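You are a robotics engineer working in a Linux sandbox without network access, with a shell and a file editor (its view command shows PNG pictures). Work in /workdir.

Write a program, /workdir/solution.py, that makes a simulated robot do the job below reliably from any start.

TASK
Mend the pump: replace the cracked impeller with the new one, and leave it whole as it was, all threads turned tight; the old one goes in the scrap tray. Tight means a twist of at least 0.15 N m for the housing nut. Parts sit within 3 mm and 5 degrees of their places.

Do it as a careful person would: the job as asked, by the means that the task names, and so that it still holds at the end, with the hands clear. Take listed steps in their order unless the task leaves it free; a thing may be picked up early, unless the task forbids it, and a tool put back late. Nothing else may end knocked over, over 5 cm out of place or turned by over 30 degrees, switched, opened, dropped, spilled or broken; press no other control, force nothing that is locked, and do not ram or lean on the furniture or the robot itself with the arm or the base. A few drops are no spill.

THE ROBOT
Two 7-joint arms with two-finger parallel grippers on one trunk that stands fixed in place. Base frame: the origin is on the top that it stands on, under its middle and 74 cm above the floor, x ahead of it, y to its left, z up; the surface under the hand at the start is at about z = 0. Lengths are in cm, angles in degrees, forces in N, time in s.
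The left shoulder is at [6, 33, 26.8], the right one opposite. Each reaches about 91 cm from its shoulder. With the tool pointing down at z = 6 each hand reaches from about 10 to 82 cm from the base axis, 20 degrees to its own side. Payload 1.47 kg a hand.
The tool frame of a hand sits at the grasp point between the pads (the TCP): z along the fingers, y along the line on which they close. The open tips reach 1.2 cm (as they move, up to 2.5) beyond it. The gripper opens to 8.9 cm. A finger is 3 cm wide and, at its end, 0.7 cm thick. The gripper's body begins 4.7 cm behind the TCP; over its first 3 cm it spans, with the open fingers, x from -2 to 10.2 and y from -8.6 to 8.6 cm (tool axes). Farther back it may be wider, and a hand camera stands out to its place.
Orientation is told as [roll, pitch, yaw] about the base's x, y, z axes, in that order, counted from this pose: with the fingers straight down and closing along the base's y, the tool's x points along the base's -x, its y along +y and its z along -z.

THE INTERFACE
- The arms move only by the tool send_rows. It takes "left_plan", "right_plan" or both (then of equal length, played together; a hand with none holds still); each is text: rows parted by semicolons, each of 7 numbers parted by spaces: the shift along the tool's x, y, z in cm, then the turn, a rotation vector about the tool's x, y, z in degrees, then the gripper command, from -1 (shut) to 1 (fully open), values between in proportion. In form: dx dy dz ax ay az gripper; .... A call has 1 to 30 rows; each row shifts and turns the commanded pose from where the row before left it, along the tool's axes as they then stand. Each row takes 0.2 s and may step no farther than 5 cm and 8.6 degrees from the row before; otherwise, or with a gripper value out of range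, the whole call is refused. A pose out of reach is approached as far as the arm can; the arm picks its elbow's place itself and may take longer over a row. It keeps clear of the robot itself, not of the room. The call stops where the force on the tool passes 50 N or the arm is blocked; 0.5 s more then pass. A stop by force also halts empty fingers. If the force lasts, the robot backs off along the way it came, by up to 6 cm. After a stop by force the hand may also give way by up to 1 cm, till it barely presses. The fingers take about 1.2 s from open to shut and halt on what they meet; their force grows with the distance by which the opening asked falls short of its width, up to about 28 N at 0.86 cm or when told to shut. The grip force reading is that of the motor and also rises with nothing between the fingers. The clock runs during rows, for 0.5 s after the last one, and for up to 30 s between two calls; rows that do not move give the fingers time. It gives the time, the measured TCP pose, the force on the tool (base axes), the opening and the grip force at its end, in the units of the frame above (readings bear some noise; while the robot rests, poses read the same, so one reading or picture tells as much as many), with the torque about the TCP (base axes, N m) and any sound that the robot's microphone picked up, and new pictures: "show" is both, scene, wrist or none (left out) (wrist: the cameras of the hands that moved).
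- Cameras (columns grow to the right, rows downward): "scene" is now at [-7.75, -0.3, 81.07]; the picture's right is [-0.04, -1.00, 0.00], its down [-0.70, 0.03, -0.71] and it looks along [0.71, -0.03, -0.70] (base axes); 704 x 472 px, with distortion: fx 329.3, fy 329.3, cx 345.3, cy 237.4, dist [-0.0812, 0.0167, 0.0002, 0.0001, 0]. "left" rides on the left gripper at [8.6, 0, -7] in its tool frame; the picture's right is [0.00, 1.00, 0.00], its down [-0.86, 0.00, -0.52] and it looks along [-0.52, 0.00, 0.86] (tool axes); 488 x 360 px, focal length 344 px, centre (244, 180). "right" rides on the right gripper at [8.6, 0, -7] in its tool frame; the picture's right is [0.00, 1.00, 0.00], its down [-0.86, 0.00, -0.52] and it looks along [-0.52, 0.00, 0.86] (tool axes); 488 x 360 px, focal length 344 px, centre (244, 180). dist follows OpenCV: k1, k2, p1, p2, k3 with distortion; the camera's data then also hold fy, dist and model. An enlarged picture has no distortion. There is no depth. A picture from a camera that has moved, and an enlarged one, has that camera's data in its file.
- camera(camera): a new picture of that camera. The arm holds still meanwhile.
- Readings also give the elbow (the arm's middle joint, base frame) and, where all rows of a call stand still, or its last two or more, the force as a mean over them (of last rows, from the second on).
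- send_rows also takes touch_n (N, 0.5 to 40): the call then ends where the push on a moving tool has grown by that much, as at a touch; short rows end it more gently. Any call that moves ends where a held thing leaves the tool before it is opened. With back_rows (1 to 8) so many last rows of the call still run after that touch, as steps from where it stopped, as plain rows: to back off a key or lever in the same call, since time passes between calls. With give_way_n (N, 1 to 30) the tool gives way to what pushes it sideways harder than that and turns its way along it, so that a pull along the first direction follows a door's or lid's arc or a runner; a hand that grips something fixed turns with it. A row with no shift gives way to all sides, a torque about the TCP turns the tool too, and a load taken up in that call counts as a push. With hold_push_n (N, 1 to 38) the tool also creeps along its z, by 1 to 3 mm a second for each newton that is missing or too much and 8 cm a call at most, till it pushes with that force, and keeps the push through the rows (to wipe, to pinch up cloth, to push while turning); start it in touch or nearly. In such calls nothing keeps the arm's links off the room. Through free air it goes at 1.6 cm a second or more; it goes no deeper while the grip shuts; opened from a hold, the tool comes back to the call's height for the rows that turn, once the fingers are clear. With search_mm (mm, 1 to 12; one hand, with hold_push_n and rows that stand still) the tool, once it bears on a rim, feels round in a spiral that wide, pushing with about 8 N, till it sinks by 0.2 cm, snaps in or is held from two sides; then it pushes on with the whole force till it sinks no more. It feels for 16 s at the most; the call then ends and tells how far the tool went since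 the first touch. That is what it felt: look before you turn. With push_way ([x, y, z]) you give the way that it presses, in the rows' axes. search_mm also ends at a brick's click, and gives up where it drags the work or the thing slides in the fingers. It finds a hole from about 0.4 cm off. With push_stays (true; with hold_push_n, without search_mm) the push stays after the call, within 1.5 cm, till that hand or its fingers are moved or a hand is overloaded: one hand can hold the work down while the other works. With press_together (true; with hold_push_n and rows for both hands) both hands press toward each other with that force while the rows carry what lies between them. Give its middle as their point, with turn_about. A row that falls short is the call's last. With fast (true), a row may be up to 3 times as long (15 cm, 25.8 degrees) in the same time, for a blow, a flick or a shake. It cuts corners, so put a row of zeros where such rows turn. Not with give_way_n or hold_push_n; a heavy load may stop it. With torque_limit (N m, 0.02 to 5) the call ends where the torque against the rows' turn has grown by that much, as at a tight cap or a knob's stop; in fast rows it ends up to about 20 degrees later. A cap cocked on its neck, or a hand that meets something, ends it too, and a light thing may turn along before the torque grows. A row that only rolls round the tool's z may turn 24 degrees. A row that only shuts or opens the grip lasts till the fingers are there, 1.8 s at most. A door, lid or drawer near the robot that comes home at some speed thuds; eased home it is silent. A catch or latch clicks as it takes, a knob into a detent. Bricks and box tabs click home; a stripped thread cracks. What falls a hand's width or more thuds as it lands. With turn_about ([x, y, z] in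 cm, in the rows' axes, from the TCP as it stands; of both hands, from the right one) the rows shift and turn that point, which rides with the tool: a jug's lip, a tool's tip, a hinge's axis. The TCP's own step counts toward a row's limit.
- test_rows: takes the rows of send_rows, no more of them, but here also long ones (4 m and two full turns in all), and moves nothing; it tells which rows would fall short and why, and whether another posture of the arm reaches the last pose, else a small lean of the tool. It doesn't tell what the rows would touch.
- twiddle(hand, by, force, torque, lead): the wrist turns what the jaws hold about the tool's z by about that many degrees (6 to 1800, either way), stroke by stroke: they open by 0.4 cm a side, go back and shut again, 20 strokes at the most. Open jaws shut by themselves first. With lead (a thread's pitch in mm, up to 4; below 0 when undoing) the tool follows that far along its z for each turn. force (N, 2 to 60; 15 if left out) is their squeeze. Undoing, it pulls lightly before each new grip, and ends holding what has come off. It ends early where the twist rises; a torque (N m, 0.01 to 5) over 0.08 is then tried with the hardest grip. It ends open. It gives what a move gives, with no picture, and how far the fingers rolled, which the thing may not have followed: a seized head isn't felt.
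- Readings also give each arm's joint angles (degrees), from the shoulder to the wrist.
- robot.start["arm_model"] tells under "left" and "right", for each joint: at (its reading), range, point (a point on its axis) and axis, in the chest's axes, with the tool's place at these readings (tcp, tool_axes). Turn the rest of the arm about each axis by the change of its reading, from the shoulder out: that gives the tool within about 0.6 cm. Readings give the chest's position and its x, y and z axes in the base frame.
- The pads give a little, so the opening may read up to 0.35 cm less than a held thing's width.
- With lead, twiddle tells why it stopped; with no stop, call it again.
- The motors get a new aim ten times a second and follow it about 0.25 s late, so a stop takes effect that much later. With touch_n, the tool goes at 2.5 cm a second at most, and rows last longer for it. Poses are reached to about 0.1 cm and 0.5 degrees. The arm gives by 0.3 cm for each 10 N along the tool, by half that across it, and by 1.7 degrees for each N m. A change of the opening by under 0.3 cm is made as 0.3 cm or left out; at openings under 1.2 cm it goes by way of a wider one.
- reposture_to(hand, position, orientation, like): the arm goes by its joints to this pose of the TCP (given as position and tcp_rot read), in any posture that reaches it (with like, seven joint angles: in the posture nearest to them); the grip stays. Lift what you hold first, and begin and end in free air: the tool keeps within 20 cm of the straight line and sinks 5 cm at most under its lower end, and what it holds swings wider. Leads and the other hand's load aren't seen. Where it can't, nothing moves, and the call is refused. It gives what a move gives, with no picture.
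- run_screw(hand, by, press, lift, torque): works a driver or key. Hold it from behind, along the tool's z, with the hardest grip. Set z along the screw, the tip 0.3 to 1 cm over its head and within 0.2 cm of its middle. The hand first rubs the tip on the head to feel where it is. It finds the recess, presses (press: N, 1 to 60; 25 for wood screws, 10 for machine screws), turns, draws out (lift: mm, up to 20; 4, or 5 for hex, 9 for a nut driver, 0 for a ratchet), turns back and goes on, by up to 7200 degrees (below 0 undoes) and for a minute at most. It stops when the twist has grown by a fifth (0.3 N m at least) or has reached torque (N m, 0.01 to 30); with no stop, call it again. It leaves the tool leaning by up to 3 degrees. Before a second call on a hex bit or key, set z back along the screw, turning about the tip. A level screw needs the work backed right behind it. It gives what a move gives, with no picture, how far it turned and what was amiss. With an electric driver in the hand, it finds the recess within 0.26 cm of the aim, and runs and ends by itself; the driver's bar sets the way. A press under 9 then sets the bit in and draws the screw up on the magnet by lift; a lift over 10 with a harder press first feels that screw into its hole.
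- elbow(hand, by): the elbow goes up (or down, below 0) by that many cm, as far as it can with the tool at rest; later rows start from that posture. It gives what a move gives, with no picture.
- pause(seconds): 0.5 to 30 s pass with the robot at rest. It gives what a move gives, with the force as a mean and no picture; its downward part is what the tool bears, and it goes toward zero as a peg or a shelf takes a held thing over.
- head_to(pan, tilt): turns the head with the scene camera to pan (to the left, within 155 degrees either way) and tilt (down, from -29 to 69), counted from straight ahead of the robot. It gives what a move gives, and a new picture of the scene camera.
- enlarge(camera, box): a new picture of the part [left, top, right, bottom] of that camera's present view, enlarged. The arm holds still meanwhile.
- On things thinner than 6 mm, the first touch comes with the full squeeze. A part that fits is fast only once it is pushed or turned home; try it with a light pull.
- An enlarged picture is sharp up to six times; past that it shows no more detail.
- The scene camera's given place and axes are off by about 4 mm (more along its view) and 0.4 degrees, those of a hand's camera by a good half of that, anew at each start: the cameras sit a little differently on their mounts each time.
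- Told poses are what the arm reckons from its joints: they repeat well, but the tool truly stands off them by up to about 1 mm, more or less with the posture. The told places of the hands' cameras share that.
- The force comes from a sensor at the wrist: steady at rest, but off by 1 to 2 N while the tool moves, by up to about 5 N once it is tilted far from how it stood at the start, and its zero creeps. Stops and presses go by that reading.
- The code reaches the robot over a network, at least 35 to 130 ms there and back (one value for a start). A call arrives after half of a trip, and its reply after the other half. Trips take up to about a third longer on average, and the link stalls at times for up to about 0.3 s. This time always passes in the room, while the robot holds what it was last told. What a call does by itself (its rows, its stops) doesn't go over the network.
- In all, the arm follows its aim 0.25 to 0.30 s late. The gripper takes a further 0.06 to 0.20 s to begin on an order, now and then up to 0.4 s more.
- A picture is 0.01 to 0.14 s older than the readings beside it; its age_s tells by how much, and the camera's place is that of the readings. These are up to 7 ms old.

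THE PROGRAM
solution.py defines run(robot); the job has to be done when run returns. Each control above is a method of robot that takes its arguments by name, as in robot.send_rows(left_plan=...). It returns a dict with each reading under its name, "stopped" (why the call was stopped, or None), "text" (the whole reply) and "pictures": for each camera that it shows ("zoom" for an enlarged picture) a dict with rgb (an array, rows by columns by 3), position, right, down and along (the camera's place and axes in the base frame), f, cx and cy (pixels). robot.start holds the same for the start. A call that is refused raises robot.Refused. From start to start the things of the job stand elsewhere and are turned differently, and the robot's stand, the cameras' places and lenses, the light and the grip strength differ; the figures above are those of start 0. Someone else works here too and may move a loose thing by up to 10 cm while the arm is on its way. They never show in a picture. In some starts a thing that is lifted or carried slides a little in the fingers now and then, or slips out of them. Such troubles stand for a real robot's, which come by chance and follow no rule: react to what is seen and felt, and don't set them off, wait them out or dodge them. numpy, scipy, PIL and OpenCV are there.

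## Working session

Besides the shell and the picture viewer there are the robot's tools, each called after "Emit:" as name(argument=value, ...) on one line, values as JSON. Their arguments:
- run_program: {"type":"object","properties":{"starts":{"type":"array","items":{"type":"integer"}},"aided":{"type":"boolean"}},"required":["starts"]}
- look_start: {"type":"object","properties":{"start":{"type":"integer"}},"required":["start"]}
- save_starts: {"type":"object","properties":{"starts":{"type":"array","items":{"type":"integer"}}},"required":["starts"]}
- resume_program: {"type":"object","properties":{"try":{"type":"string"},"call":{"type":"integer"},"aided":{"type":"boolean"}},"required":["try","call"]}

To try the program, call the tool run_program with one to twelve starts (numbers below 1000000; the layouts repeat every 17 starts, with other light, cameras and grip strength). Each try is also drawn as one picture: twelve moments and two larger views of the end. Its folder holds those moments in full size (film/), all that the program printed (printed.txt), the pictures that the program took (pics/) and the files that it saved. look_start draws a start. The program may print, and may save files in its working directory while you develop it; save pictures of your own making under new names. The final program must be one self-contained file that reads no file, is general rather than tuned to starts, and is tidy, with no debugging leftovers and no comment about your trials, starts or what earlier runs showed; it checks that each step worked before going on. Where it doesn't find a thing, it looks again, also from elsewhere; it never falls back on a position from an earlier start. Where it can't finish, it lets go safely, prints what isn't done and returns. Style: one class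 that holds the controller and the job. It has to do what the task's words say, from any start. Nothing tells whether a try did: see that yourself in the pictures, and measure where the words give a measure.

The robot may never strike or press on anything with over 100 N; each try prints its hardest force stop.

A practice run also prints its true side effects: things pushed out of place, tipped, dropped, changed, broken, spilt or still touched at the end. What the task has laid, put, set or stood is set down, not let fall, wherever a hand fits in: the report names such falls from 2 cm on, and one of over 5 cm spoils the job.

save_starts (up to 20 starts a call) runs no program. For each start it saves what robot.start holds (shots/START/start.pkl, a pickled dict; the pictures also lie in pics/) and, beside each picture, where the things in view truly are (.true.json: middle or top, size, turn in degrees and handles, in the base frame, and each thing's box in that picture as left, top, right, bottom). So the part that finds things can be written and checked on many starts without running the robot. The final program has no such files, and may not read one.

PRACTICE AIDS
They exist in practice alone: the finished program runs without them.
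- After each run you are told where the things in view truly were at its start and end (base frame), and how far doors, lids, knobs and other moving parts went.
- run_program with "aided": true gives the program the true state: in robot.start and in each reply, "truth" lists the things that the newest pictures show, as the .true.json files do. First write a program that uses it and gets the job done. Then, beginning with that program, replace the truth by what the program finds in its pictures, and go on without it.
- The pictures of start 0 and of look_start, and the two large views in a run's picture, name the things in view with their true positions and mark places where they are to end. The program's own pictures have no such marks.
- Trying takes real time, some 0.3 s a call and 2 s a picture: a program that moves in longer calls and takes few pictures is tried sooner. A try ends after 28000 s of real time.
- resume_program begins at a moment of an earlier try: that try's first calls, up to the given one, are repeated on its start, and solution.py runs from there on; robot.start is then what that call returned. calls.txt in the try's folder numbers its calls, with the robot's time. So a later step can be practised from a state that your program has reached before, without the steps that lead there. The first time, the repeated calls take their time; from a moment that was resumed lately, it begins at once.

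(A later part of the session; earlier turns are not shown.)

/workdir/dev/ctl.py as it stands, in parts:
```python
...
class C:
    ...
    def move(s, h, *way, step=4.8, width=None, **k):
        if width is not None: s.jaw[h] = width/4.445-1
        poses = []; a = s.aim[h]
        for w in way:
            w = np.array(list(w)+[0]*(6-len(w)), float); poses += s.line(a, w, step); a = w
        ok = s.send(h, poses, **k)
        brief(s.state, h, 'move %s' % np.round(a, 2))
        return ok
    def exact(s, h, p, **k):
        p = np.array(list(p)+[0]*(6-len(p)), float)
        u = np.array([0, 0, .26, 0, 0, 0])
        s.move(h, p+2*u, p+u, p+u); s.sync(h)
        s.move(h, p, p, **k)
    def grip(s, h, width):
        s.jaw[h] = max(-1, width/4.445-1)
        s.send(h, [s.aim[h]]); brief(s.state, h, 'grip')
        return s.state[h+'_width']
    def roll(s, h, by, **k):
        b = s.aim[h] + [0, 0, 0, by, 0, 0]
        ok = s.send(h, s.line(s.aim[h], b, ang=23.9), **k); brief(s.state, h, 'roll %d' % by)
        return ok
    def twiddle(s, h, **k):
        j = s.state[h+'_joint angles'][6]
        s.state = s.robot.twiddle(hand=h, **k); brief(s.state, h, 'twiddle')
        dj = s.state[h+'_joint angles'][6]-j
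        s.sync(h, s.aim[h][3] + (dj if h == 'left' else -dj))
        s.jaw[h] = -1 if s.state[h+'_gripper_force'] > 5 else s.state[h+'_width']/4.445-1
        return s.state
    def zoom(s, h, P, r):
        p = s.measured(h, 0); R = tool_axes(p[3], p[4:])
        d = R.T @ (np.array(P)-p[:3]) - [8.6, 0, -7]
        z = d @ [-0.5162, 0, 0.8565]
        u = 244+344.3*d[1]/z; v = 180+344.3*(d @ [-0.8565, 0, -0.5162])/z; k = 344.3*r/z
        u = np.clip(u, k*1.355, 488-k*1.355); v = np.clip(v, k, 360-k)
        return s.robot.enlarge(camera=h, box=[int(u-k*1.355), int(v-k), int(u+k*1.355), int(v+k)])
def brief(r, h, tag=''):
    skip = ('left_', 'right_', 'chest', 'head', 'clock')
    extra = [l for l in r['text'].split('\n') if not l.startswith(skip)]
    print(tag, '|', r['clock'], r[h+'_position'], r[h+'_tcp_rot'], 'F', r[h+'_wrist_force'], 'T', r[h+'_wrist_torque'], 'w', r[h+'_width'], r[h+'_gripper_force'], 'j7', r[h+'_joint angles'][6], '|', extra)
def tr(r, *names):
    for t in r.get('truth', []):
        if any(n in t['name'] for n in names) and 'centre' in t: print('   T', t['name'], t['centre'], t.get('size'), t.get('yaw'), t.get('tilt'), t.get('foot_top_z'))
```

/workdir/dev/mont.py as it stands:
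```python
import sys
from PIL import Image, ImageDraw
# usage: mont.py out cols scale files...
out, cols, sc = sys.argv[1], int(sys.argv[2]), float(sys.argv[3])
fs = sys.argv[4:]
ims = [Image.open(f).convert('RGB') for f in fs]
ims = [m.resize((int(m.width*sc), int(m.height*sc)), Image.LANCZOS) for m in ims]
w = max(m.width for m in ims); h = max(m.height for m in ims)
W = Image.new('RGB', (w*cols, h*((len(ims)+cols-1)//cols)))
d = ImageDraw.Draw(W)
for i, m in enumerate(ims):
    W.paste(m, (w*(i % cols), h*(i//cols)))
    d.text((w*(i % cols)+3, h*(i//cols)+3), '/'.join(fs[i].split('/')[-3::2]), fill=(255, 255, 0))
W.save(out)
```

```bash
cd /workdir; cat runs/006*/printed.txt | cut -c1-250
```

```text
move [28.7 -9.  17.   0.   0.   0. ] | 244.7 [28.66, -9.02, 16.94] [-0.1, 0.0, -0.1] F [0.0, -0.1, -0.3] T [0.01, 0.0, 0.0] w 2.28 27.0 j7 -110.9 | ["right joints allow a turn about the tool's z of: [350.0, -90.0]"]
move [ 26. -22.   5.   0.   0.   0.] | 246.7 [25.96, -22.11, 5.01] [0.0, 0.0, 0.0] F [-0.5, -0.1, 0.2] T [0.01, -0.08, 0.0] w 2.28 27.7 j7 -115.0 | ["right joints allow a turn about the tool's z of: [340.0, -70.0]"]
move [ 26. -22.   3.   0.   0.   0.] | 248.8 [26.0, -21.99, 3.96] [-0.1, 0.0, 0.1] F [-0.3, -0.2, 0.8] T [-0.01, 0.0, 0.0] w 2.28 28.9 j7 -113.7 | ["right joints allow a turn about the tool's z of: [340.0, -70.0]", "stopped in row 7 (right hand): the
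grip | 250.1 [26.0, -21.99, 3.96] [-0.1, 0.0, 0.1] F [-0.1, 0.0, 0.2] T [0.0, -0.01, 0.0] w 3.6 0.1 j7 -113.7 | ["right joints allow a turn about the tool's z of: [340.0, -70.0]"]
   T housing nut [35.6, -5.0, 11.5] [2.3, 2.3, 1.9] -90.0 0 [10.6, 12.5]
   T housing nut [28.7, -1.0, 11.5] [2.3, 2.3, 1.9] -90.0 0 [10.6, 12.5]
   T housing nut [26.0, -22.0, 1.9] [2.3, 2.3, 1.9] -93.0 0 [0.9, 2.8]
move [ 26. -22.  17.   0.   0.   0.] | 251.5 [25.9, -22.05, 17.04] [0.0, -0.2, 0.0] F [-0.1, 0.2, 0.5] T [-0.03, -0.01, -0.01] w 3.6 0.1 j7 -118.3 | ["right joints allow a turn about the tool's z of: [360.0, -90.0]"]
move [  28.7    -1.02   17.   -270.      0.      0.  ] | 259.4 [28.65, -1.07, 16.96] [0.0, 0.0, 90.0] F [0.1, 0.0, -0.1] T [-0.01, 0.02, 0.0] w 3.27 0.0 j7 141.5 | ["right joints allow a turn about the tool's z of: [30.0, -320.0]"]
move [  28.7    -1.02   13.96 -270.      0.      0.  ] | 260.7 [28.69, -1.02, 13.98] [0.0, 0.0, 90.1] F [0.0, 0.1, 0.2] T [-0.02, 0.01, 0.0] w 3.27 0.0 j7 142.1 | ["right joints allow a turn about the tool's z of: [30.0, -320.0]"]
move [  28.7    -1.02   13.7  -270.      0.      0.  ] | 261.8 [28.68, -1.03, 13.67] [0.0, 0.0, 90.1] F [0.1, -0.1, 0.3] T [0.01, 0.03, 0.0] w 3.27 0.1 j7 142.2 | ["right joints allow a turn about the tool's z of: [30.0, -320.0]"]
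grip | 263.3 [28.66, -1.02, 13.69] [0.0, 0.0, 90.1] F [-0.9, 0.0, 0.9] T [0.04, 0.1, 0.07] w 2.28 28.4 j7 142.2 | ["right joints allow a turn about the tool's z of: [30.0, -320.0]"]
roll 290 | 266.5 [28.62, -1.01, 13.77] [0.1, 0.1, 20.2] F [-1.1, 0.0, 3.2] T [0.03, 0.0, -0.03] w 2.28 28.2 j7 -145.1 | ["right joints allow a turn about the tool's z of: [320.0, -30.0]"]
grip | 267.6 [28.64, -1.02, 13.64] [0.1, 0.1, 20.2] F [0.0, -0.1, 0.2] T [0.02, 0.0, 0.0] w 3.07 0.2 j7 -145.1 | ["right joints allow a turn about the tool's z of: [320.0, -30.0]"]
   T housing nut [35.6, -5.0, 11.5] [2.3, 2.3, 1.9] -90.0 0 [10.6, 12.5]
   T housing nut [28.7, -1.0, 11.6] [2.3, 2.3, 1.9] -160.0 0 [10.7, 12.6]
   T housing nut [26.0, -22.0, 1.9] [2.3, 2.3, 1.9] -93.0 0 [0.9, 2.8]
grip | 272.5 [28.67, -1.07, 13.78] [-0.1, -0.1, 90.0] F [-1.6, -0.3, 0.4] T [0.0, -0.01, -0.02] w 2.11 27.8 j7 141.9 | ["right joints allow a turn about the tool's z of: [30.0, -320.0]"]
roll 290 | 275.8 [28.6, -1.0, 13.85] [0.0, 0.1, 20.4] F [-3.0, 0.3, 3.7] T [-0.13, 0.06, -0.02] w 2.11 27.8 j7 -145.5 | ["right joints allow a turn about the tool's z of: [320.0, -30.0]"]
grip | 277.7 [28.6, -1.01, 13.84] [0.0, 0.1, 20.5] F [0.2, 0.2, 0.1] T [-0.04, 0.04, 0.0] w 3.04 0.1 j7 -145.7 | ["right joints allow a turn about the tool's z of: [320.0, -30.0]"]
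grip | 282.7 [28.65, -1.03, 13.85] [-0.2, -0.1, 90.2] F [-0.6, 0.0, 0.2] T [0.0, 0.02, 0.0] w 2.28 27.3 j7 141.4 | ["right joints allow a turn about the tool's z of: [30.0, -320.0]"]
roll 290 | 286.1 [28.66, -1.02, 13.94] [0.1, 0.0, 20.1] F [-0.8, -0.1, 3.4] T [0.02, 0.01, -0.02] w 2.28 28.3 j7 -145.3 | ["right joints allow a turn about the tool's z of: [320.0, -30.0]"]
grip | 287.2 [28.66, -1.04, 13.81] [0.1, 0.0, 20.2] F [-0.1, 0.0, 0.1] T [0.0, 0.0, 0.0] w 3.07 0.0 j7 -145.4 | ["right joints allow a turn about the tool's z of: [320.0, -30.0]"]
grip | 292.1 [28.68, -1.06, 13.91] [-0.1, -0.1, 89.9] F [0.2, 0.1, 0.4] T [0.0, 0.02, -0.02] w 2.21 27.7 j7 141.5 | ["right joints allow a turn about the tool's z of: [30.0, -320.0]"]
roll 290 | 295.4 [28.64, -1.01, 14.01] [0.0, 0.0, 20.4] F [-0.9, 0.1, 3.1] T [-0.02, 0.02, -0.03] w 2.15 27.7 j7 -145.6 | ["right joints allow a turn about the tool's z of: [320.0, -30.0]"]
grip | 296.7 [28.65, -1.0, 13.89] [0.0, 0.0, 19.9] F [0.1, 0.0, 0.2] T [0.01, 0.02, 0.0] w 3.04 0.0 j7 -145.2 | ["right joints allow a turn about the tool's z of: [320.0, -30.0]"]
grip | 301.4 [28.65, -1.02, 13.99] [-0.2, 0.0, 90.0] F [0.8, -0.1, -0.2] T [0.01, 0.01, 0.0] w 2.28 27.8 j7 141.4 | ["right joints allow a turn about the tool's z of: [30.0, -320.0]"]
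roll 290 | 304.7 [28.65, -1.01, 14.08] [-0.1, 0.2, 20.1] F [-1.0, 0.5, 2.9] T [-0.03, -0.02, -0.03] w 2.28 28.4 j7 -145.5 | ["right joints allow a turn about the tool's z of: [320.0, -30.0]"]
grip | 305.9 [28.64, -1.02, 14.0] [-0.1, 0.2, 20.2] F [-0.1, 0.1, -0.1] T [-0.01, 0.0, 0.0] w 3.07 0.2 j7 -145.5 | ["right joints allow a turn about the tool's z of: [320.0, -30.0]"]
grip | 310.9 [28.65, -1.05, 14.12] [-0.2, -0.1, 90.1] F [-0.5, 0.2, 0.2] T [-0.02, 0.01, -0.03] w 2.21 28.1 j7 141.9 | ["right joints allow a turn about the tool's z of: [30.0, -320.0]"]
roll 290 | 314.2 [28.65, -1.01, 14.2] [0.0, 0.1, 20.2] F [-0.8, -0.1, 3.1] T [0.03, -0.06, -0.03] w 2.15 28.2 j7 -145.9 | ["right joints allow a turn about the tool's z of: [320.0, -30.0]"]
grip | 315.2 [28.65, -1.02, 14.09] [0.0, 0.1, 20.2] F [0.0, -0.2, 0.2] T [0.02, 0.01, -0.01] w 3.04 0.1 j7 -145.9 | ["right joints allow a turn about the tool's z of: [320.0, -30.0]"]
grip | 320.0 [28.65, -1.06, 14.15] [-0.2, 0.0, 89.9] F [-0.8, 0.1, 0.2] T [-0.01, 0.0, -0.01] w 2.28 27.9 j7 141.7 | ["right joints allow a turn about the tool's z of: [30.0, -320.0]"]
roll 290 | 323.2 [28.63, -1.04, 14.27] [-0.1, 0.2, 20.1] F [-0.9, 0.5, 3.0] T [-0.01, -0.01, -0.02] w 2.28 27.8 j7 -145.9 | ["right joints allow a turn about the tool's z of: [320.0, -30.0]"]
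grip | 324.3 [28.65, -1.03, 14.12] [-0.1, 0.2, 20.2] F [0.0, 0.0, 0.1] T [0.0, 0.0, 0.0] w 3.07 0.0 j7 -145.9 | ["right joints allow a turn about the tool's z of: [320.0, -30.0]"]
   T housing nut [35.6, -5.0, 11.5] [2.3, 2.3, 1.9] -90.0 0 [10.6, 12.5]
   T housing nut [28.7, -1.0, 12.1] [2.3, 2.3, 1.9] 152.0 0 [11.2, 13.1]
   T housing nut [26.0, -22.0, 1.9] [2.3, 2.3, 1.9] -93.0 0 [0.9, 2.8]
twiddle | 335.3 [28.69, -1.0, 14.79] [-0.1, 0.1, 30.1] F [0.0, -0.1, -0.1] T [0.01, 0.01, 0.0] w 2.24 28.2 j7 -155.4 | ['fingers rolled: -160.0', 'strokes: 2', 'stopped: it has come off its thread and is still held']
move [28.7  -1.02 17.   30.1   0.    0.  ] | 336.1 [28.64, -1.11, 17.02] [-0.1, 0.2, 30.1] F [0.0, 0.2, -0.2] T [-0.02, 0.01, 0.0] w 2.24 27.9 j7 -155.5 | ["right joints allow a turn about the tool's z of: [340.0, -20.0]"]
move [ 33. -22.   5.   0.   0.   0.] | 338.8 [33.01, -22.08, 4.98] [0.0, 0.0, 0.3] F [-0.5, -0.1, -0.2] T [0.01, -0.06, 0.0] w 2.24 28.0 j7 -149.0 | ["right joints allow a turn about the tool's z of: [360.0, -60.0]"]
move [ 33. -22.   3.   0.   0.   0.] | 340.9 [33.07, -21.95, 3.94] [0.0, 0.0, 0.3] F [0.0, -0.4, 0.7] T [0.03, -0.01, 0.0] w 2.24 27.8 j7 -150.0 | ["right joints allow a turn about the tool's z of: [340.0, -60.0]", "stopped in row 8 (right hand): the
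grip | 342.2 [33.07, -21.94, 3.94] [0.0, 0.0, 0.3] F [-0.1, -0.2, 0.2] T [0.03, 0.0, 0.0] w 3.63 0.0 j7 -150.0 | ["right joints allow a turn about the tool's z of: [340.0, -60.0]"]
   T housing nut [35.6, -5.0, 11.5] [2.3, 2.3, 1.9] -90.0 0 [10.6, 12.5]
   T housing nut [33.1, -22.0, 1.9] [2.3, 2.3, 1.9] -77.0 0 [0.9, 2.8]
   T housing nut [26.0, -22.0, 1.9] [2.3, 2.3, 1.9] -93.0 0 [0.9, 2.8]
move [ 33. -22.  17.   0.   0.   0.] | 343.7 [32.96, -22.11, 17.03] [0.1, -0.3, -0.2] F [0.0, 0.1, -0.1] T [0.0, 0.01, 0.0] w 3.63 0.1 j7 -145.9 | ["right joints allow a turn about the tool's z of: [360.0, -70.0]"]
move [  35.6   -5.    17.  -270.     0.     0. ] | 351.7 [35.58, -5.03, 16.98] [0.1, 0.0, 89.6] F [-0.1, 0.0, 0.1] T [0.01, -0.02, 0.0] w 3.33 0.1 j7 128.8 | ["right joints allow a turn about the tool's z of: [50.0, -310.0]"]
move [  35.6    -5.     13.96 -270.      0.      0.  ] | 353.0 [35.67, -5.01, 13.96] [0.1, 0.0, 89.7] F [0.0, 0.0, 0.1] T [0.0, 0.0, 0.0] w 3.33 0.0 j7 130.4 | ["right joints allow a turn about the tool's z of: [40.0, -300.0]"]
move [  35.6   -5.    13.7 -270.     0.     0. ] | 354.1 [35.53, -4.97, 13.73] [0.1, 0.0, 90.2] F [-0.2, 0.1, 0.0] T [0.0, -0.03, 0.0] w 3.33 0.1 j7 130.0 | ["right joints allow a turn about the tool's z of: [40.0, -300.0]"]
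grip | 355.5 [35.57, -4.99, 13.73] [0.0, 0.0, 90.2] F [1.9, 0.2, -0.1] T [-0.01, -0.07, -0.01] w 2.28 27.8 j7 130.1 | ["right joints allow a turn about the tool's z of: [40.0, -300.0]"]
roll 290 | 358.8 [35.56, -4.98, 13.83] [0.0, -0.1, 20.6] F [-1.1, -0.4, 2.9] T [-0.01, -0.01, -0.02] w 2.28 27.7 j7 -158.8 | ["right joints allow a turn about the tool's z of: [330.0, -10.0]"]
grip | 360.4 [35.6, -5.02, 13.7] [0.0, -0.1, 20.1] F [-0.2, 0.2, 0.0] T [-0.02, -0.02, 0.0] w 3.07 0.1 j7 -158.3 | ["right joints allow a turn about the tool's z of: [330.0, -10.0]"]
   T housing nut [35.6, -5.0, 11.6] [2.3, 2.3, 1.9] -160.0 0 [10.7, 12.6]
   T housing nut [33.1, -22.0, 1.9] [2.3, 2.3, 1.9] -77.0 0 [0.9, 2.8]
   T housing nut [26.0, -22.0, 1.9] [2.3, 2.3, 1.9] -93.0 0 [0.9, 2.8]
grip | 365.6 [35.57, -4.98, 13.77] [-0.2, -0.1, 90.1] F [1.0, 0.1, 0.5] T [-0.02, -0.06, -0.03] w 2.11 27.9 j7 130.4 | ["right joints allow a turn about the tool's z of: [40.0, -300.0]"]
roll 290 | 368.9 [35.58, -4.99, 13.87] [-0.2, 0.0, 20.4] F [-1.5, -0.4, 2.9] T [-0.04, -0.02, -0.01] w 2.11 28.3 j7 -158.1 | ["right joints allow a turn about the tool's z of: [330.0, -10.0]"]
grip | 370.1 [35.57, -4.99, 13.74] [-0.2, 0.0, 20.4] F [-0.3, 0.2, 0.1] T [-0.02, -0.05, 0.0] w 3.04 0.1 j7 -158.1 | ["right joints allow a turn about the tool's z of: [330.0, -10.0]"]
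grip | 374.9 [35.55, -5.03, 13.86] [0.0, 0.2, 90.3] F [0.3, 0.0, 0.1] T [0.0, -0.06, 0.01] w 2.28 27.9 j7 130.6 | ["right joints allow a turn about the tool's z of: [40.0, -300.0]"]
roll 290 | 378.1 [35.55, -5.0, 13.95] [0.0, -0.2, 20.3] F [-1.5, 0.2, 3.0] T [0.01, -0.05, -0.03] w 2.28 27.8 j7 -158.2 | ["right joints allow a turn about the tool's z of: [330.0, -10.0]"]
grip | 379.2 [35.52, -5.03, 13.83] [0.0, -0.1, 20.3] F [-0.3, -0.1, 0.3] T [0.02, -0.04, 0.0] w 3.07 0.0 j7 -158.2 | ["right joints allow a turn about the tool's z of: [330.0, -10.0]"]
grip | 384.2 [35.55, -4.97, 13.96] [-0.1, 0.1, 90.1] F [2.2, 0.2, 0.3] T [-0.01, -0.06, -0.02] w 2.21 28.0 j7 130.9 | ["right joints allow a turn about the tool's z of: [40.0, -300.0]"]
roll 290 | 387.5 [35.58, -4.97, 14.02] [0.0, 0.0, 20.5] F [-0.8, -0.4, 2.8] T [-0.07, -0.01, -0.03] w 2.15 27.7 j7 -158.3 | ["right joints allow a turn about the tool's z of: [330.0, -10.0]"]
grip | 388.6 [35.57, -5.0, 13.93] [0.0, 0.0, 20.5] F [-0.4, 0.2, 0.3] T [-0.02, -0.05, 0.0] w 3.04 0.1 j7 -158.3 | ["right joints allow a turn about the tool's z of: [330.0, -10.0]"]
grip | 393.5 [35.56, -4.97, 14.05] [-0.1, 0.0, 90.1] F [-1.1, 0.0, 0.5] T [0.01, -0.05, 0.0] w 2.28 27.7 j7 130.7 | ["right joints allow a turn about the tool's z of: [40.0, -300.0]"]
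roll 290 | 396.8 [35.6, -4.99, 14.11] [0.0, 0.0, 20.3] F [2.2, -0.6, 2.7] T [-0.03, -0.03, -0.01] w 2.28 28.0 j7 -158.1 | ["right joints allow a turn about the tool's z of: [330.0, -10.0]"]
grip | 398.0 [35.53, -4.99, 13.96] [0.0, 0.0, 20.4] F [-0.2, 0.1, 0.2] T [0.0, -0.02, 0.0] w 3.07 0.1 j7 -158.1 | ["right joints allow a turn about the tool's z of: [330.0, -10.0]"]
grip | 402.8 [35.57, -4.97, 14.1] [0.0, 0.2, 90.2] F [-0.5, 0.3, 0.5] T [-0.03, -0.04, -0.03] w 2.21 27.5 j7 130.8 | ["right joints allow a turn about the tool's z of: [40.0, -300.0]"]
roll 290 | 406.0 [35.56, -4.98, 14.19] [-0.1, 0.0, 20.4] F [-1.0, -0.7, 3.0] T [-0.03, -0.02, -0.03] w 2.21 27.8 j7 -158.1 | ["right joints allow a turn about the tool's z of: [330.0, -10.0]"]
grip | 407.3 [35.56, -4.99, 14.08] [-0.1, 0.0, 20.4] F [-0.2, 0.2, 0.4] T [-0.03, -0.03, -0.01] w 3.07 0.0 j7 -158.1 | ["right joints allow a turn about the tool's z of: [330.0, -10.0]"]
grip | 412.3 [35.55, -4.95, 14.2] [-0.1, 0.2, 90.4] F [2.1, -0.1, 0.3] T [0.01, -0.07, 0.01] w 2.28 28.3 j7 130.8 | ["right joints allow a turn about the tool's z of: [40.0, -300.0]"]
roll 290 | 415.5 [35.61, -4.97, 14.28] [0.0, 0.1, 20.5] F [-0.8, -0.3, 2.9] T [-0.03, 0.03, -0.02] w 2.28 28.1 j7 -158.3 | ["right joints allow a turn about the tool's z of: [330.0, -10.0]"]
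grip | 417.0 [35.61, -4.97, 14.16] [0.0, 0.1, 20.0] F [0.0, 0.1, 0.3] T [-0.01, 0.01, 0.01] w 3.17 0.1 j7 -157.8 | ["right joints allow a turn about the tool's z of: [330.0, -10.0]"]
   T housing nut [35.6, -5.0, 12.1] [2.3, 2.3, 1.9] 147.0 0 [11.2, 13.1]
   T housing nut [33.1, -22.0, 1.9] [2.3, 2.3, 1.9] -77.0 0 [0.9, 2.8]
   T housing nut [26.0, -22.0, 1.9] [2.3, 2.3, 1.9] -93.0 0 [0.9, 2.8]
twiddle | 428.3 [35.59, -4.97, 14.84] [-0.1, 0.1, 10.2] F [0.0, -0.1, 0.1] T [0.02, 0.0, 0.01] w 2.28 27.4 j7 -148.1 | ['fingers rolled: -140.0', 'strokes: 2', 'stopped: it has come off its thread and is still held']
move [35.6 -5.  17.  10.2  0.   0. ] | 429.1 [35.55, -5.02, 17.02] [-0.1, 0.1, 10.1] F [0.0, 0.0, 0.0] T [0.0, 0.01, 0.0] w 2.28 27.7 j7 -148.5 | ["right joints allow a turn about the tool's z of: [330.0, -20.0]"]
move [ 40. -22.   5.   0.   0.   0.] | 431.4 [40.07, -22.08, 4.98] [-0.1, 0.0, 0.0] F [-0.1, 0.0, 0.0] T [0.0, 0.0, 0.01] w 2.28 28.1 j7 -162.0 | ["right joints allow a turn about the tool's z of: [330.0, -10.0]"]
move [ 40. -22.   3.   0.   0.   0.] | 433.5 [40.09, -22.01, 4.0] [-0.1, 0.0, 0.1] F [-0.3, -0.2, 1.1] T [0.04, -0.01, 0.01] w 2.28 28.4 j7 -162.0 | ["right joints allow a turn about the tool's z of: [330.0, -10.0]", "stopped in row 7 (right hand): t
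grip | 434.8 [40.09, -22.01, 3.99] [-0.1, 0.0, 0.1] F [0.0, -0.2, 0.3] T [0.03, 0.0, 0.0] w 3.56 0.0 j7 -162.0 | ["right joints allow a turn about the tool's z of: [330.0, -10.0]"]
   T housing nut [40.0, -22.1, 1.9] [2.3, 2.3, 1.9] -83.0 0 [0.9, 2.8]
   T housing nut [33.1, -22.0, 1.9] [2.3, 2.3, 1.9] -77.0 0 [0.9, 2.8]
   T housing nut [26.0, -22.0, 1.9] [2.3, 2.3, 1.9] -93.0 0 [0.9, 2.8]
move [ 40. -22.  17.   0.   0.   0.] | 436.2 [39.98, -22.01, 17.01] [0.1, -0.2, 0.0] F [-0.1, -0.3, 0.9] T [0.05, -0.01, 0.0] w 3.56 0.0 j7 -161.8 | ["right joints allow a turn about the tool's z of: [360.0, -20.0]"]
```

```bash
cd /workdir; tail -1 runs/006_start9/calls.txt; sed -i "s/skip = ('left_', 'right_', 'chest', 'head', 'clock')/skip = ('left_', 'right_', 'chest', 'head', 'clock', 'right joints', 'left joints')/; s/extra = \[l for l in/extra = [l[:150] for l in/" dev/ctl.py
cat > dev/e5.py <<'EOF'
def run(robot):
    c = C(robot, {'right': 0}); h = 'right'
    P = [31, -5]
    c.move(h, [*P, 19, 0], width=4.0)
    c.zoom(h, [*P, 11], 7)
    c.exact(h, [*P, 13.5, 0])
    c.zoom(h, [*P, 11], 5)
    c.grip(h, 0)
    c.move(h, [*P, 15.5, 0], step=.4)
    c.move(h, [*P, 21, 0], step=1)
    tr(c.zoom(h, [*P, 18.5], 5), 'housing', 'imp')
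    robot.camera(camera=h)
    H = [33, -30]
    c.move(h, [*H, 21, 0], [*H, 8, 0])
    c.move(h, [*H, 6, 0], step=.2, touch_n=2)
    c.grip(h, 4)
    c.move(h, [*H, 13, 0])
    tr(c.zoom(h, [*H, 5], 7), 'housing', 'imp')
    c.move(h, [*H, 18, 0], [*P, 18, 0], width=6.5)
    r = c.zoom(h, [*P, 10], 6); tr(r, 'imp')
    c.move(h, [*P, 10.1, 0], step=1)
    c.zoom(h, [*P, 9.7], 4)
    c.grip(h, 0)
    c.move(h, [*P, 12.5, 0], step=.3)
    c.move(h, [*P, 18, 0], step=1)
    tr(c.zoom(h, [*P, 17], 3), 'imp')
    c.move(h, [39, 16.5, 18, 0], [39, 16.5, 6, 0])
    c.move(h, [39, 16.5, 3, 0], step=.2, touch_n=2)
    c.grip(h, 6)
    c.move(h, [39, 16.5, 14, 0])
    tr(c.zoom(h, [39, 16.5, 2], 7), 'imp')
    c.move(h, [39, 16.5, 18, 0], [*P, 18, 0])
    c.zoom(h, [*P, 10], 6)
    N = [26, 14.8]
    c.move(h, [*N, 18, 0], [*N, 10, -25.5], width=7)
    c.zoom(h, [*N, 3], 3.5)
    c.exact(h, [*N, 3.6, -25.5])
    c.grip(h, 0)
    c.move(h, [*N, 18, -25.5], [*P, 18, 0], [*P, 13, 0])
    tr(c.zoom(h, [*P, 12], 3.5), 'imp')
    c.exact(h, [*P, 12.7, 0])
    c.move(h, [*P, 9.7, 0], step=.15, touch_n=6)
    tr(c.zoom(h, [*P, 9.7], 3.5), 'imp')
    c.grip(h, 6)
    c.move(h, [*P, 18, 0])
    tr(c.zoom(h, [*P, 10], 6), 'imp')
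    c.move(h, [*H, 18, 0], [*H, 9, 0], width=4)
    c.exact(h, [*H, 6.9, 0])
    c.grip(h, 0)
    c.move(h, [*H, 21, 0], [*P, 21, 0], [*P, 17, 0])
    tr(c.zoom(h, [*P, 14.5], 5), 'pump housing')
    c.exact(h, [*P, 16.5, 0])
    c.move(h, [*P, 13, 0], step=.15, touch_n=6)
    tr(c.zoom(h, [*P, 11], 5), 'pump housing', 'imp')
    c.grip(h, 4)
    c.move(h, [*P, 18, 0])
    tr(c.zoom(h, [*P, 11], 7), 'pump housing', 'imp')
    S = [26, -22]; n = [28.7, -8.984]
    c.move(h, [*S, 18, 0], [*S, 8, 0])
    c.zoom(h, [*S, 2.8], 2)
    c.exact(h, [*S, 3.95, 0])
    c.grip(h, 0)
    c.move(h, [*S, 17, 0], [*n, 17, 0])
    c.exact(h, [*n, 15.5, 0])
    c.zoom(h, [*n, 14], 2)
    c.move(h, [*n, 13.5, 0], step=.1, touch_n=3)
    tr(c.zoom(h, [*n, 13], 2), 'nut')
    c.roll(h, -280)
    tr(c.zoom(h, [*n, 13], 2), 'nut')
    c.grip(h, 3.1)
    tr(c.zoom(h, [*n, 13], 2), 'nut')
    for i in range(8):
        c.roll(h, 280)
        c.grip(h, 0)
        ok = c.roll(h, -280, torque_limit=0.12)
        tr(robot.camera(camera=h), 'nut')
        c.grip(h, 3.1)
        if not ok: break
        c.move(h, c.aim[h] - [0, 0, 0.078, 0, 0, 0])
    c.twiddle(h, by=180, lead=1.0, torque=0.22)
    tr(robot.camera(camera=h), 'nut')
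EOF
cat dev/ctl.py dev/e5.py > solution.py
```

```text
145 436.2 s send_rows
```

Emit:
resume_program(try="006_start9", call=145, aided=true)

```text
start 9: the program ran to its end; ended at 611 s after 122 calls; force stops 0; side effects: none; picture: runs/007_start9/film.png
truly, at the start (base frame, cm): impeller middle [26.0, 14.8, 2.0], turned 132.0 degrees; pump housing middle [32.2, -5.0, 9.9], turned -90.0 degrees; housing nut middle [35.6, -5.0, 11.5], turned -90.0 degrees; housing nut middle [28.7, -1.0, 11.5], turned -90.0 degrees; housing nut middle [28.7, -9.0, 11.5], turned -90.0 degrees; scrap tray top [39.0, 16.5, 1.3], turned -90.0 degrees; water pump leaflet middle [60.0, 21.0, 13.3], turned -92.0 degrees; scrap tray middle [39.0, 16.5, 2.3], turned -90.0 degrees; water pump body middle [31.0, -5.0, 6.4], turned -90.0 degrees; water pump kit board middle [33.0, -5.0, 0.5], turned -90.0 degrees; striped t-shirt middle [61.8, -18.0, 3.9], its own corners (two of the hem, then the upper outer ends) [[69.9, -18.5, 0.6], [62.3, -20.3, 0.5], [60.2, -8.2, 0.5], [67.9, -25.3, 0.7]], the middle of its top edge [52.8, -12.7, 0.5], 17% lying open; white washing basket middle [62.7, -17.0, 4.5], turned -90.0 degrees
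truly, at the end (base frame, cm): impeller middle [7.5, -23.7, 2.4], turned -73.0 degrees; pump housing middle [13.1, -9.1, 2.4], turned -16.0 degrees; housing nut middle [40.0, -22.1, 1.9], turned -83.0 degrees; housing nut middle [33.1, -22.0, 1.9], turned -77.0 degrees; housing nut middle [13.9, -20.0, 1.1], turned -10.0 degrees; cracked impeller middle [39.1, 16.5, 2.4], turned -90.0 degrees; scrap tray top [39.0, 16.5, 1.3], turned -90.0 degrees; water pump body middle [30.8, -5.2, 6.4], turned -90.0 degrees; water pump kit board middle [33.0, -5.0, 0.5], turned -90.0 degrees; scrap tray middle [39.0, 16.5, 2.3], turned -90.0 degrees; striped t-shirt middle [61.8, -18.0, 3.9], its own corners (two of the hem, then the upper outer ends) [[69.9, -18.5, 0.6], [62.3, -20.3, 0.5], [60.2, -8.2, 0.5], [67.9, -25.3, 0.7]], the middle of its top edge [52.8, -12.7, 0.5], 17% lying open; white washing basket middle [62.7, -17.0, 4.5], turned -90.0 degrees; water pump leaflet middle [60.0, 21.0, 13.3], turned -92.0 degrees
 90 [-0.4, 2.6]
grip | 586.8 [28.67, -8.92, 15.2] [0.0, 0.0, 79.8] F [-0.3, 0.1, 0.4] T [-0.01, -0.04, -0.01] w 3.07 0.0 j7 114.9 | []
move [ 2.868e+01 -8.970e+00  1.510e+01 -2.798e+02  0.000e+00 -1.000e-01] | 587.7 [28.67, -8.92, 15.2] [0.0, 0.0, 79.8] F [-0.2, 0.1, 0.3] T [-0.01, -0.03, 0.0] w 3.07 0.1 j7 114.9 | []
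roll 280 | 590.9 [28.67, -8.95, 15.1] [-0.1, 0.0, 0.1] F [0.1, -0.1, 0.2] T [0.01, 0.02, 0.0] w 3.07 0.1 j7 -137.7 | []
grip | 592.4 [28.69, -8.95, 15.1] [0.0, 0.0, -0.1] F [0.0, 0.0, 0.4] T [0.0, 0.0, 0.0] w 0.0 22.5 j7 -137.6 | []
roll -280 | 595.4 [28.64, -8.98, 15.09] [0.0, 0.0, 79.6] F [-0.4, -0.2, 0.4] T [0.02, -0.05, 0.0] w 0.0 23.0 j7 115.2 | []
   T housing nut [40.0, -22.1, 1.9] [2.3, 2.3, 1.9] -83.0 0 [0.9, 2.8]
   T housing nut [33.1, -22.0, 1.9] [2.3, 2.3, 1.9] -77.0 0 [0.9, 2.8]
   T housing nut [13.9, -20.0, 1.1] [2.3, 2.3, 1.9] -10.0 90 [-0.4, 2.6]
grip | 597.0 [28.67, -8.94, 15.11] [0.1, 0.0, 79.8] F [-0.3, -0.1, 0.3] T [0.01, -0.04, 0.0] w 3.07 0.1 j7 115.0 | []
move [ 2.868e+01 -8.970e+00  1.502e+01 -2.798e+02  0.000e+00 -1.000e-01] | 597.9 [28.67, -8.94, 15.11] [0.1, 0.0, 79.8] F [-0.3, 0.0, 0.5] T [0.0, -0.05, -0.01] w 3.07 0.0 j7 115.0 | []
roll 280 | 601.0 [28.7, -8.96, 15.02] [-0.1, 0.1, 0.3] F [-0.4, 0.1, 0.4] T [-0.03, -0.06, 0.0] w 3.07 0.1 j7 -137.9 | []
grip | 602.5 [28.69, -8.96, 15.02] [-0.1, 0.1, 0.2] F [-0.3, 0.1, 0.4] T [-0.02, -0.04, 0.0] w 0.0 22.9 j7 -137.8 | []
roll -280 | 605.5 [28.72, -8.93, 14.99] [0.0, 0.0, 80.0] F [-0.5, -0.1, 0.4] T [0.01, -0.07, -0.01] w 0.0 22.9 j7 115.2 | []
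   T housing nut [40.0, -22.1, 1.9] [2.3, 2.3, 1.9] -83.0 0 [0.9, 2.8]
   T housing nut [33.1, -22.0, 1.9] [2.3, 2.3, 1.9] -77.0 0 [0.9, 2.8]
   T housing nut [13.9, -20.0, 1.1] [2.3, 2.3, 1.9] -10.0 90 [-0.4, 2.6]
grip | 607.1 [28.72, -8.95, 15.02] [0.0, 0.0, 80.1] F [-0.3, 0.0, 0.3] T [0.0, -0.04, -0.01] w 3.07 0.0 j7 115.1 | []
move [ 2.868e+01 -8.970e+00  1.495e+01 -2.798e+02  0.000e+00 -1.000e-01] | 608.0 [28.72, -8.95, 15.02] [0.0, 0.0, 80.1] F [-0.3, 0.1, 0.3] T [-0.01, -0.04, -0.01] w 3.07 0.1 j7 115.1 | []
twiddle | 610.8 [28.7, -8.94, 14.92] [0.0, 0.0, 80.1] F [-0.2, 0.2, 0.3] T [-0.04, -0.02, 0.0] w 0.0 22.8 j7 115.1 | ['fingers rolled: 0.0', 'strokes: 0', 'stopped: the jaws are shut, and hold nothing']
   T housing nut [40.0, -22.1, 1.9] [2.3, 2.3, 1.9] -83.0 0 [0.9, 2.8]
   T housing nut [33.1, -22.0, 1.9] [2.3, 2.3, 1.9] -77.0 0 [0.9, 2.8]
   T housing nut [13.9, -20.0, 1.1] [2.3, 2.3, 1.9] -10.0 90 [-0.4, 2.6]
```

```bash
cd /workdir; cat runs/007*/printed.txt | cut -c1-230 | sed 's/  */ /g; s/ 0\. 0\. *\]/]/' | awk 'NR<=125' | grep -v "^move.*F \[-\?0\.[0-9], -\?0\.[0-9], -\?0\.[0-9]\].*| \[\]"
```

```text
grip | 443.9 [30.9, -4.91, 13.5] [-0.1, 0.1, 0.0] F [-0.6, -0.7, 0.6] T [0.03, -0.02, 0.0] w 2.15 28.2 j7 -134.9 | []
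move [31. -5. 15.5 0.] | 445.6 [30.98, -4.93, 15.55] [-0.1, 0.1, 0.0] F [-0.3, -0.7, -2.1] T [0.05, -0.02, 0.0] w 2.15 27.5 j7 -135.4 | []
move [31. -5. 21. 0.] | 447.4 [30.97, -4.9, 21.07] [-0.1, 0.1, 0.0] F [-0.1, -0.2, -2.3] T [0.04, -0.02, 0.0] w 2.15 28.0 j7 -136.1 | []
 T impeller [26.0, 14.8, 2.0] [5.0, 5.0, 2.2] 132.0 0 [0.9, 3.1]
 T pump housing [32.2, -5.0, 17.5] [9.8, 8.7, 4.8] -90.0 0 [15.0, 19.9]
 T housing nut [40.0, -22.1, 1.9] [2.3, 2.3, 1.9] -83.0 0 [0.9, 2.8]
 T housing nut [33.1, -22.0, 1.9] [2.3, 2.3, 1.9] -77.0 0 [0.9, 2.8]
 T housing nut [26.0, -22.0, 1.9] [2.3, 2.3, 1.9] -93.0 0 [0.9, 2.8]
 T cracked impeller [31.0, -5.0, 8.6] [5.0, 5.0, 2.2] -90.0 0 [7.5, 9.7]
move [ 33. -30. 8. 0.] | 450.2 [32.94, -29.99, 8.04] [0.0, 0.1, 0.0] F [-0.2, -0.2, -2.2] T [0.03, -0.02, 0.0] w 2.15 27.7 j7 -167.7 | []
move [ 33. -30. 6. 0.] | 452.4 [32.98, -29.95, 6.91] [-0.1, 0.2, 0.0] F [0.0, -0.2, -2.3] T [0.03, 0.0, 0.01] w 2.15 28.0 j7 -167.7 | ["stopped in row 8 (right hand): the force on the tool changed by as much as was a
grip | 453.7 [33.0, -29.95, 6.91] [-0.1, 0.1, 0.0] F [-0.1, -0.5, 0.2] T [0.08, 0.0, 0.0] w 3.99 0.1 j7 -167.7 | []
 T impeller [26.0, 14.8, 2.0] [5.0, 5.0, 2.2] 132.0 0 [0.9, 3.1]
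 T pump housing [34.2, -30.0, 3.3] [9.8, 8.7, 4.8] -90.0 0 [0.9, 5.7]
 T housing nut [40.0, -22.1, 1.9] [2.3, 2.3, 1.9] -83.0 0 [0.9, 2.8]
 T housing nut [33.1, -22.0, 1.9] [2.3, 2.3, 1.9] -77.0 0 [0.9, 2.8]
 T housing nut [26.0, -22.0, 1.9] [2.3, 2.3, 1.9] -93.0 0 [0.9, 2.8]
 T cracked impeller [31.0, -5.0, 8.6] [5.0, 5.0, 2.2] -90.0 0 [7.5, 9.7]
 T impeller [26.0, 14.8, 2.0] [5.0, 5.0, 2.2] 132.0 0 [0.9, 3.1]
 T cracked impeller [31.0, -5.0, 8.6] [5.0, 5.0, 2.2] -90.0 0 [7.5, 9.7]
grip | 461.8 [30.92, -4.99, 10.15] [0.2, -0.1, 0.0] F [-0.1, -0.1, 0.7] T [0.09, 0.07, 0.08] w 4.95 27.5 j7 -133.7 | []
 T impeller [26.0, 14.8, 2.0] [5.0, 5.0, 2.2] 132.0 0 [0.9, 3.1]
 T cracked impeller [31.0, -5.0, 16.5] [5.0, 5.0, 2.2] -90.0 0 [15.4, 17.6]
move [39. 16.5 3. 0.] | 472.0 [38.98, 16.57, 3.98] [0.2, 0.0, 0.0] F [-0.1, -0.1, 0.8] T [-0.02, 0.01, 0.01] w 4.95 27.1 j7 -114.5 | ["stopped in row 13 (right hand): the force on the tool changed by as much as was 
grip | 473.5 [38.98, 16.57, 3.97] [0.2, 0.0, 0.0] F [0.0, 0.1, 0.2] T [-0.01, 0.0, 0.01] w 5.97 0.1 j7 -114.5 | []
 T impeller [26.0, 14.8, 2.0] [5.0, 5.0, 2.2] 132.0 0 [0.9, 3.1]
 T cracked impeller [39.1, 16.5, 2.4] [5.0, 5.0, 2.2] -90.0 0 [1.3, 3.5]
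grip | 484.6 [26.02, 14.86, 3.62] [0.2, -0.1, -25.4] F [-0.3, 0.1, 0.5] T [-0.03, -0.02, 0.0] w 4.72 27.8 j7 -76.3 | []
 T impeller [31.0, -5.0, 11.4] [5.0, 5.0, 2.2] 157.0 0 [10.3, 12.5]
 T cracked impeller [39.1, 16.5, 2.4] [5.0, 5.0, 2.2] -90.0 0 [1.3, 3.5]
move [31. -5. 9.7 0.] | 491.7 [30.97, -5.0, 12.19] [-0.3, 0.3, 0.0] F [0.2, -0.1, 0.8] T [0.0, 0.01, 0.01] w 4.72 27.7 j7 -134.6 | ["stopped in row 6 (right hand): the force on the tool changed by as much as was ask
 T impeller [31.0, -5.0, 10.6] [5.0, 5.0, 2.2] 157.0 1 [9.5, 11.7]
 T cracked impeller [39.1, 16.5, 2.4] [5.0, 5.0, 2.2] -90.0 0 [1.3, 3.5]
grip | 493.1 [30.97, -5.0, 12.18] [-0.2, 0.3, 0.0] F [0.1, -0.1, 0.4] T [0.01, 0.01, 0.0] w 6.04 0.0 j7 -134.6 | []
 T impeller [31.2, -4.5, 10.0] [5.0, 5.0, 2.2] 160.0 43 [7.1, 12.8]
 T cracked impeller [39.1, 16.5, 2.4] [5.0, 5.0, 2.2] -90.0 0 [1.3, 3.5]
grip | 500.6 [32.94, -30.01, 6.9] [0.2, 0.1, 0.0] F [-0.3, 0.8, 0.1] T [0.04, -0.03, 0.01] w 2.15 27.7 j7 -168.2 | []
move [31. -5. 17. 0.] | 503.2 [31.02, -4.89, 17.07] [0.4, 0.1, 0.1] F [-1.2, 1.4, -1.3] T [0.13, 0.0, -0.01] w 2.15 27.4 j7 -136.1 | []
 T pump housing [32.3, -4.9, 13.4] [9.8, 8.7, 4.8] -90.0 2 [10.9, 16.0]
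move [31. -5. 16.5 0.] | 505.7 [31.09, -4.94, 16.85] [0.2, 0.0, 0.0] F [-1.4, -0.2, 6.7] T [0.11, 0.02, -0.01] w 2.15 27.2 j7 -135.8 | []
move [31. -5. 13. 0.] | 507.4 [31.08, -5.03, 16.8] [0.1, -0.2, -0.1] F [0.3, -0.2, -2.1] T [0.01, -0.06, 0.0] w 2.15 27.4 j7 -135.7 | ["stopped in row 4 (right hand): the force on the tool changed by as much as was asked;
 T impeller [31.2, -4.5, 10.0] [5.0, 5.0, 2.2] 163.0 43 [7.1, 12.9]
 T pump housing [32.2, -5.0, 13.1] [9.8, 8.7, 4.8] -90.0 7 [10.1, 16.0]
 T cracked impeller [39.1, 16.5, 2.4] [5.0, 5.0, 2.2] -90.0 0 [1.3, 3.5]
grip | 508.8 [31.01, -4.98, 16.83] [-0.4, -0.1, -0.1] F [0.0, 0.0, 0.2] T [0.0, -0.01, 0.0] w 3.99 0.0 j7 -135.2 | []
 T impeller [31.3, -4.5, 10.0] [5.0, 5.0, 2.2] 158.0 45 [6.9, 13.0]
 T pump housing [31.9, -5.1, 12.5] [9.8, 8.7, 4.8] -89.0 10 [9.1, 16.0]
 T cracked impeller [39.1, 16.5, 2.4] [5.0, 5.0, 2.2] -90.0 0 [1.3, 3.5]
grip | 516.0 [26.02, -21.96, 4.01] [-0.2, -0.2, 0.4] F [0.0, -0.1, 0.5] T [-0.01, -0.01, 0.0] w 2.28 28.0 j7 -151.8 | []
move [28.7 -8.98 15.5 0.] | 520.2 [28.71, -8.92, 15.63] [0.0, -0.2, 0.2] F [-0.3, -0.7, 2.5] T [-0.03, -0.03, 0.0] w 2.28 27.6 j7 -138.3 | []
move [28.7 -8.98 13.5 0.] | 521.6 [28.68, -8.97, 15.57] [0.0, -0.1, 0.2] F [-0.2, 0.1, 0.0] T [-0.01, -0.03, 0.0] w 2.28 28.2 j7 -138.4 | ["stopped in row 3 (right hand): the force on the tool changed by as much a
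 T housing nut [40.0, -22.1, 1.9] [2.3, 2.3, 1.9] -83.0 0 [0.9, 2.8]
 T housing nut [33.1, -22.0, 1.9] [2.3, 2.3, 1.9] -77.0 0 [0.9, 2.8]
 T housing nut [28.7, -9.0, 13.4] [2.3, 2.3, 1.9] -93.0 0 [12.5, 14.4]
roll -280 | 524.8 [28.74, -8.9, 15.57] [0.0, 0.0, 79.9] F [-0.2, 0.3, -0.3] T [-0.05, -0.03, 0.0] w 2.28 27.9 j7 113.7 | []
 T housing nut [40.0, -22.1, 1.9] [2.3, 2.3, 1.9] -83.0 0 [0.9, 2.8]
 T housing nut [33.1, -22.0, 1.9] [2.3, 2.3, 1.9] -77.0 0 [0.9, 2.8]
 T housing nut [28.7, -8.9, 13.5] [2.3, 2.3, 1.9] -13.0 0 [12.5, 14.4]
grip | 526.0 [28.73, -8.91, 15.56] [0.0, 0.0, 80.1] F [0.1, 0.2, 0.1] T [-0.03, 0.01, 0.0] w 3.07 0.2 j7 113.5 | []
 T housing nut [40.0, -22.1, 1.9] [2.3, 2.3, 1.9] -83.0 0 [0.9, 2.8]
 T housing nut [33.1, -22.0, 1.9] [2.3, 2.3, 1.9] -77.0 0 [0.9, 2.8]
 T housing nut [28.3, -9.8, 12.6] [2.3, 2.3, 1.9] -18.0 20 [11.2, 14.0]
roll 280 | 529.2 [28.65, -8.95, 15.61] [-0.1, -0.2, 0.4] F [-0.1, 0.0, -0.1] T [0.0, -0.01, 0.0] w 3.07 0.1 j7 -137.6 | []
grip | 530.7 [28.66, -8.96, 15.61] [-0.1, -0.2, 0.2] F [0.1, 0.0, -0.1] T [0.01, 0.01, 0.0] w 0.0 23.1 j7 -137.5 | []
roll -280 | 533.8 [28.65, -8.93, 15.56] [0.0, -0.1, 79.9] F [0.0, 0.2, 0.3] T [-0.03, 0.0, 0.0] w 0.0 22.9 j7 114.1 | []
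 T housing nut [40.0, -22.1, 1.9] [2.3, 2.3, 1.9] -83.0 0 [0.9, 2.8]
 T housing nut [33.1, -22.0, 1.9] [2.3, 2.3, 1.9] -77.0 0 [0.9, 2.8]
 T housing nut [13.9, -20.0, 1.1] [2.3, 2.3, 1.9] -10.0 90 [-0.4, 2.6]
grip | 535.6 [28.65, -8.95, 15.56] [0.0, -0.1, 80.1] F [0.1, 0.2, 0.3] T [-0.02, 0.01, 0.0] w 3.07 0.0 j7 113.9 | []
roll 280 | 539.7 [28.66, -8.97, 15.53] [-0.1, 0.0, 0.2] F [0.0, 0.2, 0.0] T [-0.04, -0.01, 0.0] w 3.07 0.1 j7 -137.6 | []
grip | 541.1 [28.66, -8.99, 15.51] [-0.1, 0.1, 0.1] F [0.1, 0.2, 0.3] T [-0.03, 0.01, 0.0] w 0.0 22.5 j7 -137.6 | []
roll -280 | 544.2 [28.63, -8.94, 15.48] [0.2, 0.1, 79.8] F [-0.1, 0.2, 0.3] T [-0.04, -0.02, 0.0] w 0.0 22.7 j7 114.4 | []
 T housing nut [40.0, -22.1, 1.9] [2.3, 2.3, 1.9] -83.0 0 [0.9, 2.8]
 T housing nut [33.1, -22.0, 1.9] [2.3, 2.3, 1.9] -77.0 0 [0.9, 2.8]
 T housing nut [13.9, -20.0, 1.1] [2.3, 2.3, 1.9] -10.0 90 [-0.4, 2.6]
grip | 545.9 [28.64, -8.96, 15.58] [0.2, 0.1, 80.0] F [0.0, 0.2, 0.5] T [-0.04, 0.0, 0.0] w 3.07 0.0 j7 114.3 | []
roll 280 | 549.9 [28.66, -8.94, 15.4] [0.0, -0.1, 0.0] F [0.2, 0.3, 0.3] T [-0.04, 0.03, 0.0] w 3.07 0.0 j7 -137.7 | []
grip | 551.4 [28.66, -8.93, 15.49] [0.0, -0.1, 0.1] F [0.2, 0.3, 0.5] T [-0.04, 0.04, 0.0] w 0.0 23.1 j7 -137.9 | []
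roll -280 | 554.7 [28.68, -8.97, 15.43] [-0.2, -0.1, 79.9] F [0.3, 0.3, 0.4] T [-0.04, 0.04, 0.0] w 0.0 22.9 j7 114.6 | []
 T housing nut [40.0, -22.1, 1.9] [2.3, 2.3, 1.9] -83.0 0 [0.9, 2.8]
 T housing nut [33.1, -22.0, 1.9] [2.3, 2.3, 1.9] -77.0 0 [0.9, 2.8]
 T housing nut [13.9, -20.0, 1.1] [2.3, 2.3, 1.9] -10.0 90 [-0.4, 2.6]
grip | 556.3 [28.69, -8.96, 15.44] [-0.2, -0.1, 79.9] F [0.2, 0.3, 0.3] T [-0.04, 0.03, -0.01] w 3.07 0.1 j7 114.5 | []
roll 280 | 560.2 [28.66, -8.94, 15.31] [0.0, -0.2, 0.1] F [0.2, 0.3, 0.4] T [-0.04, 0.02, 0.0] w 3.07 0.1 j7 -137.1 | []
grip | 561.7 [28.65, -8.94, 15.41] [0.0, -0.2, -0.1] F [0.0, 0.3, 0.2] T [-0.04, 0.0, 0.0] w 0.0 22.8 j7 -137.0 | []
roll -280 | 564.8 [28.67, -8.93, 15.32] [0.0, 0.1, 79.8] F [-0.1, 0.3, 0.4] T [-0.05, -0.01, 0.0] w 0.0 23.2 j7 114.8 | []
 T housing nut [40.0, -22.1, 1.9] [2.3, 2.3, 1.9] -83.0 0 [0.9, 2.8]
 T housing nut [33.1, -22.0, 1.9] [2.3, 2.3, 1.9] -77.0 0 [0.9, 2.8]
 T housing nut [13.9, -20.0, 1.1] [2.3, 2.3, 1.9] -10.0 90 [-0.4, 2.6]
grip | 566.4 [28.67, -8.95, 15.32] [0.0, 0.1, 80.0] F [-0.2, 0.3, 0.5] T [-0.05, -0.02, 0.0] w 3.07 0.1 j7 114.6 | []
roll 280 | 570.4 [28.67, -8.92, 15.29] [0.0, -0.2, 0.0] F [0.1, 0.3, 0.4] T [-0.04, 0.02, -0.01] w 3.07 0.0 j7 -137.1 | []
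grip | 571.8 [28.65, -8.91, 15.33] [-0.1, -0.1, -0.3] F [-0.1, 0.1, 0.3] T [-0.02, -0.01, 0.0] w 0.0 22.5 j7 -136.7 | []
roll -280 | 574.9 [28.65, -8.97, 15.22] [0.0, 0.1, 79.5] F [0.0, 0.3, 0.1] T [-0.04, 0.01, -0.01] w 0.0 22.7 j7 115.3 | []
```

```bash
cd /workdir; python3 dev/mont.py /tmp/a.png 4 1 $(ls runs/007_start9/pics/*zoom*.png | head -12); ls runs/007_start9/pics/*zoom*.png | head -12 | xargs -n1 basename | tr '\n' ' '; awk '$2>484 && $2<494' runs/007_start9/calls.txt
```

```text
176_zoom.png 179_zoom.png 183_zoom.png 190_zoom.png 192_zoom.png 194_zoom.png 198_zoom.png 203_zoom.png 206_zoom.png 208_zoom.png 213_zoom.png 217_zoom.png 180 484.6 s send_rows
181 487.3 s send_rows
182 487.4 s enlarge
183 488.7 s send_rows
184 489.8 s send_rows
185 491.7 s send_rows
186 491.8 s enlarge
187 493.1 s send_rows
```

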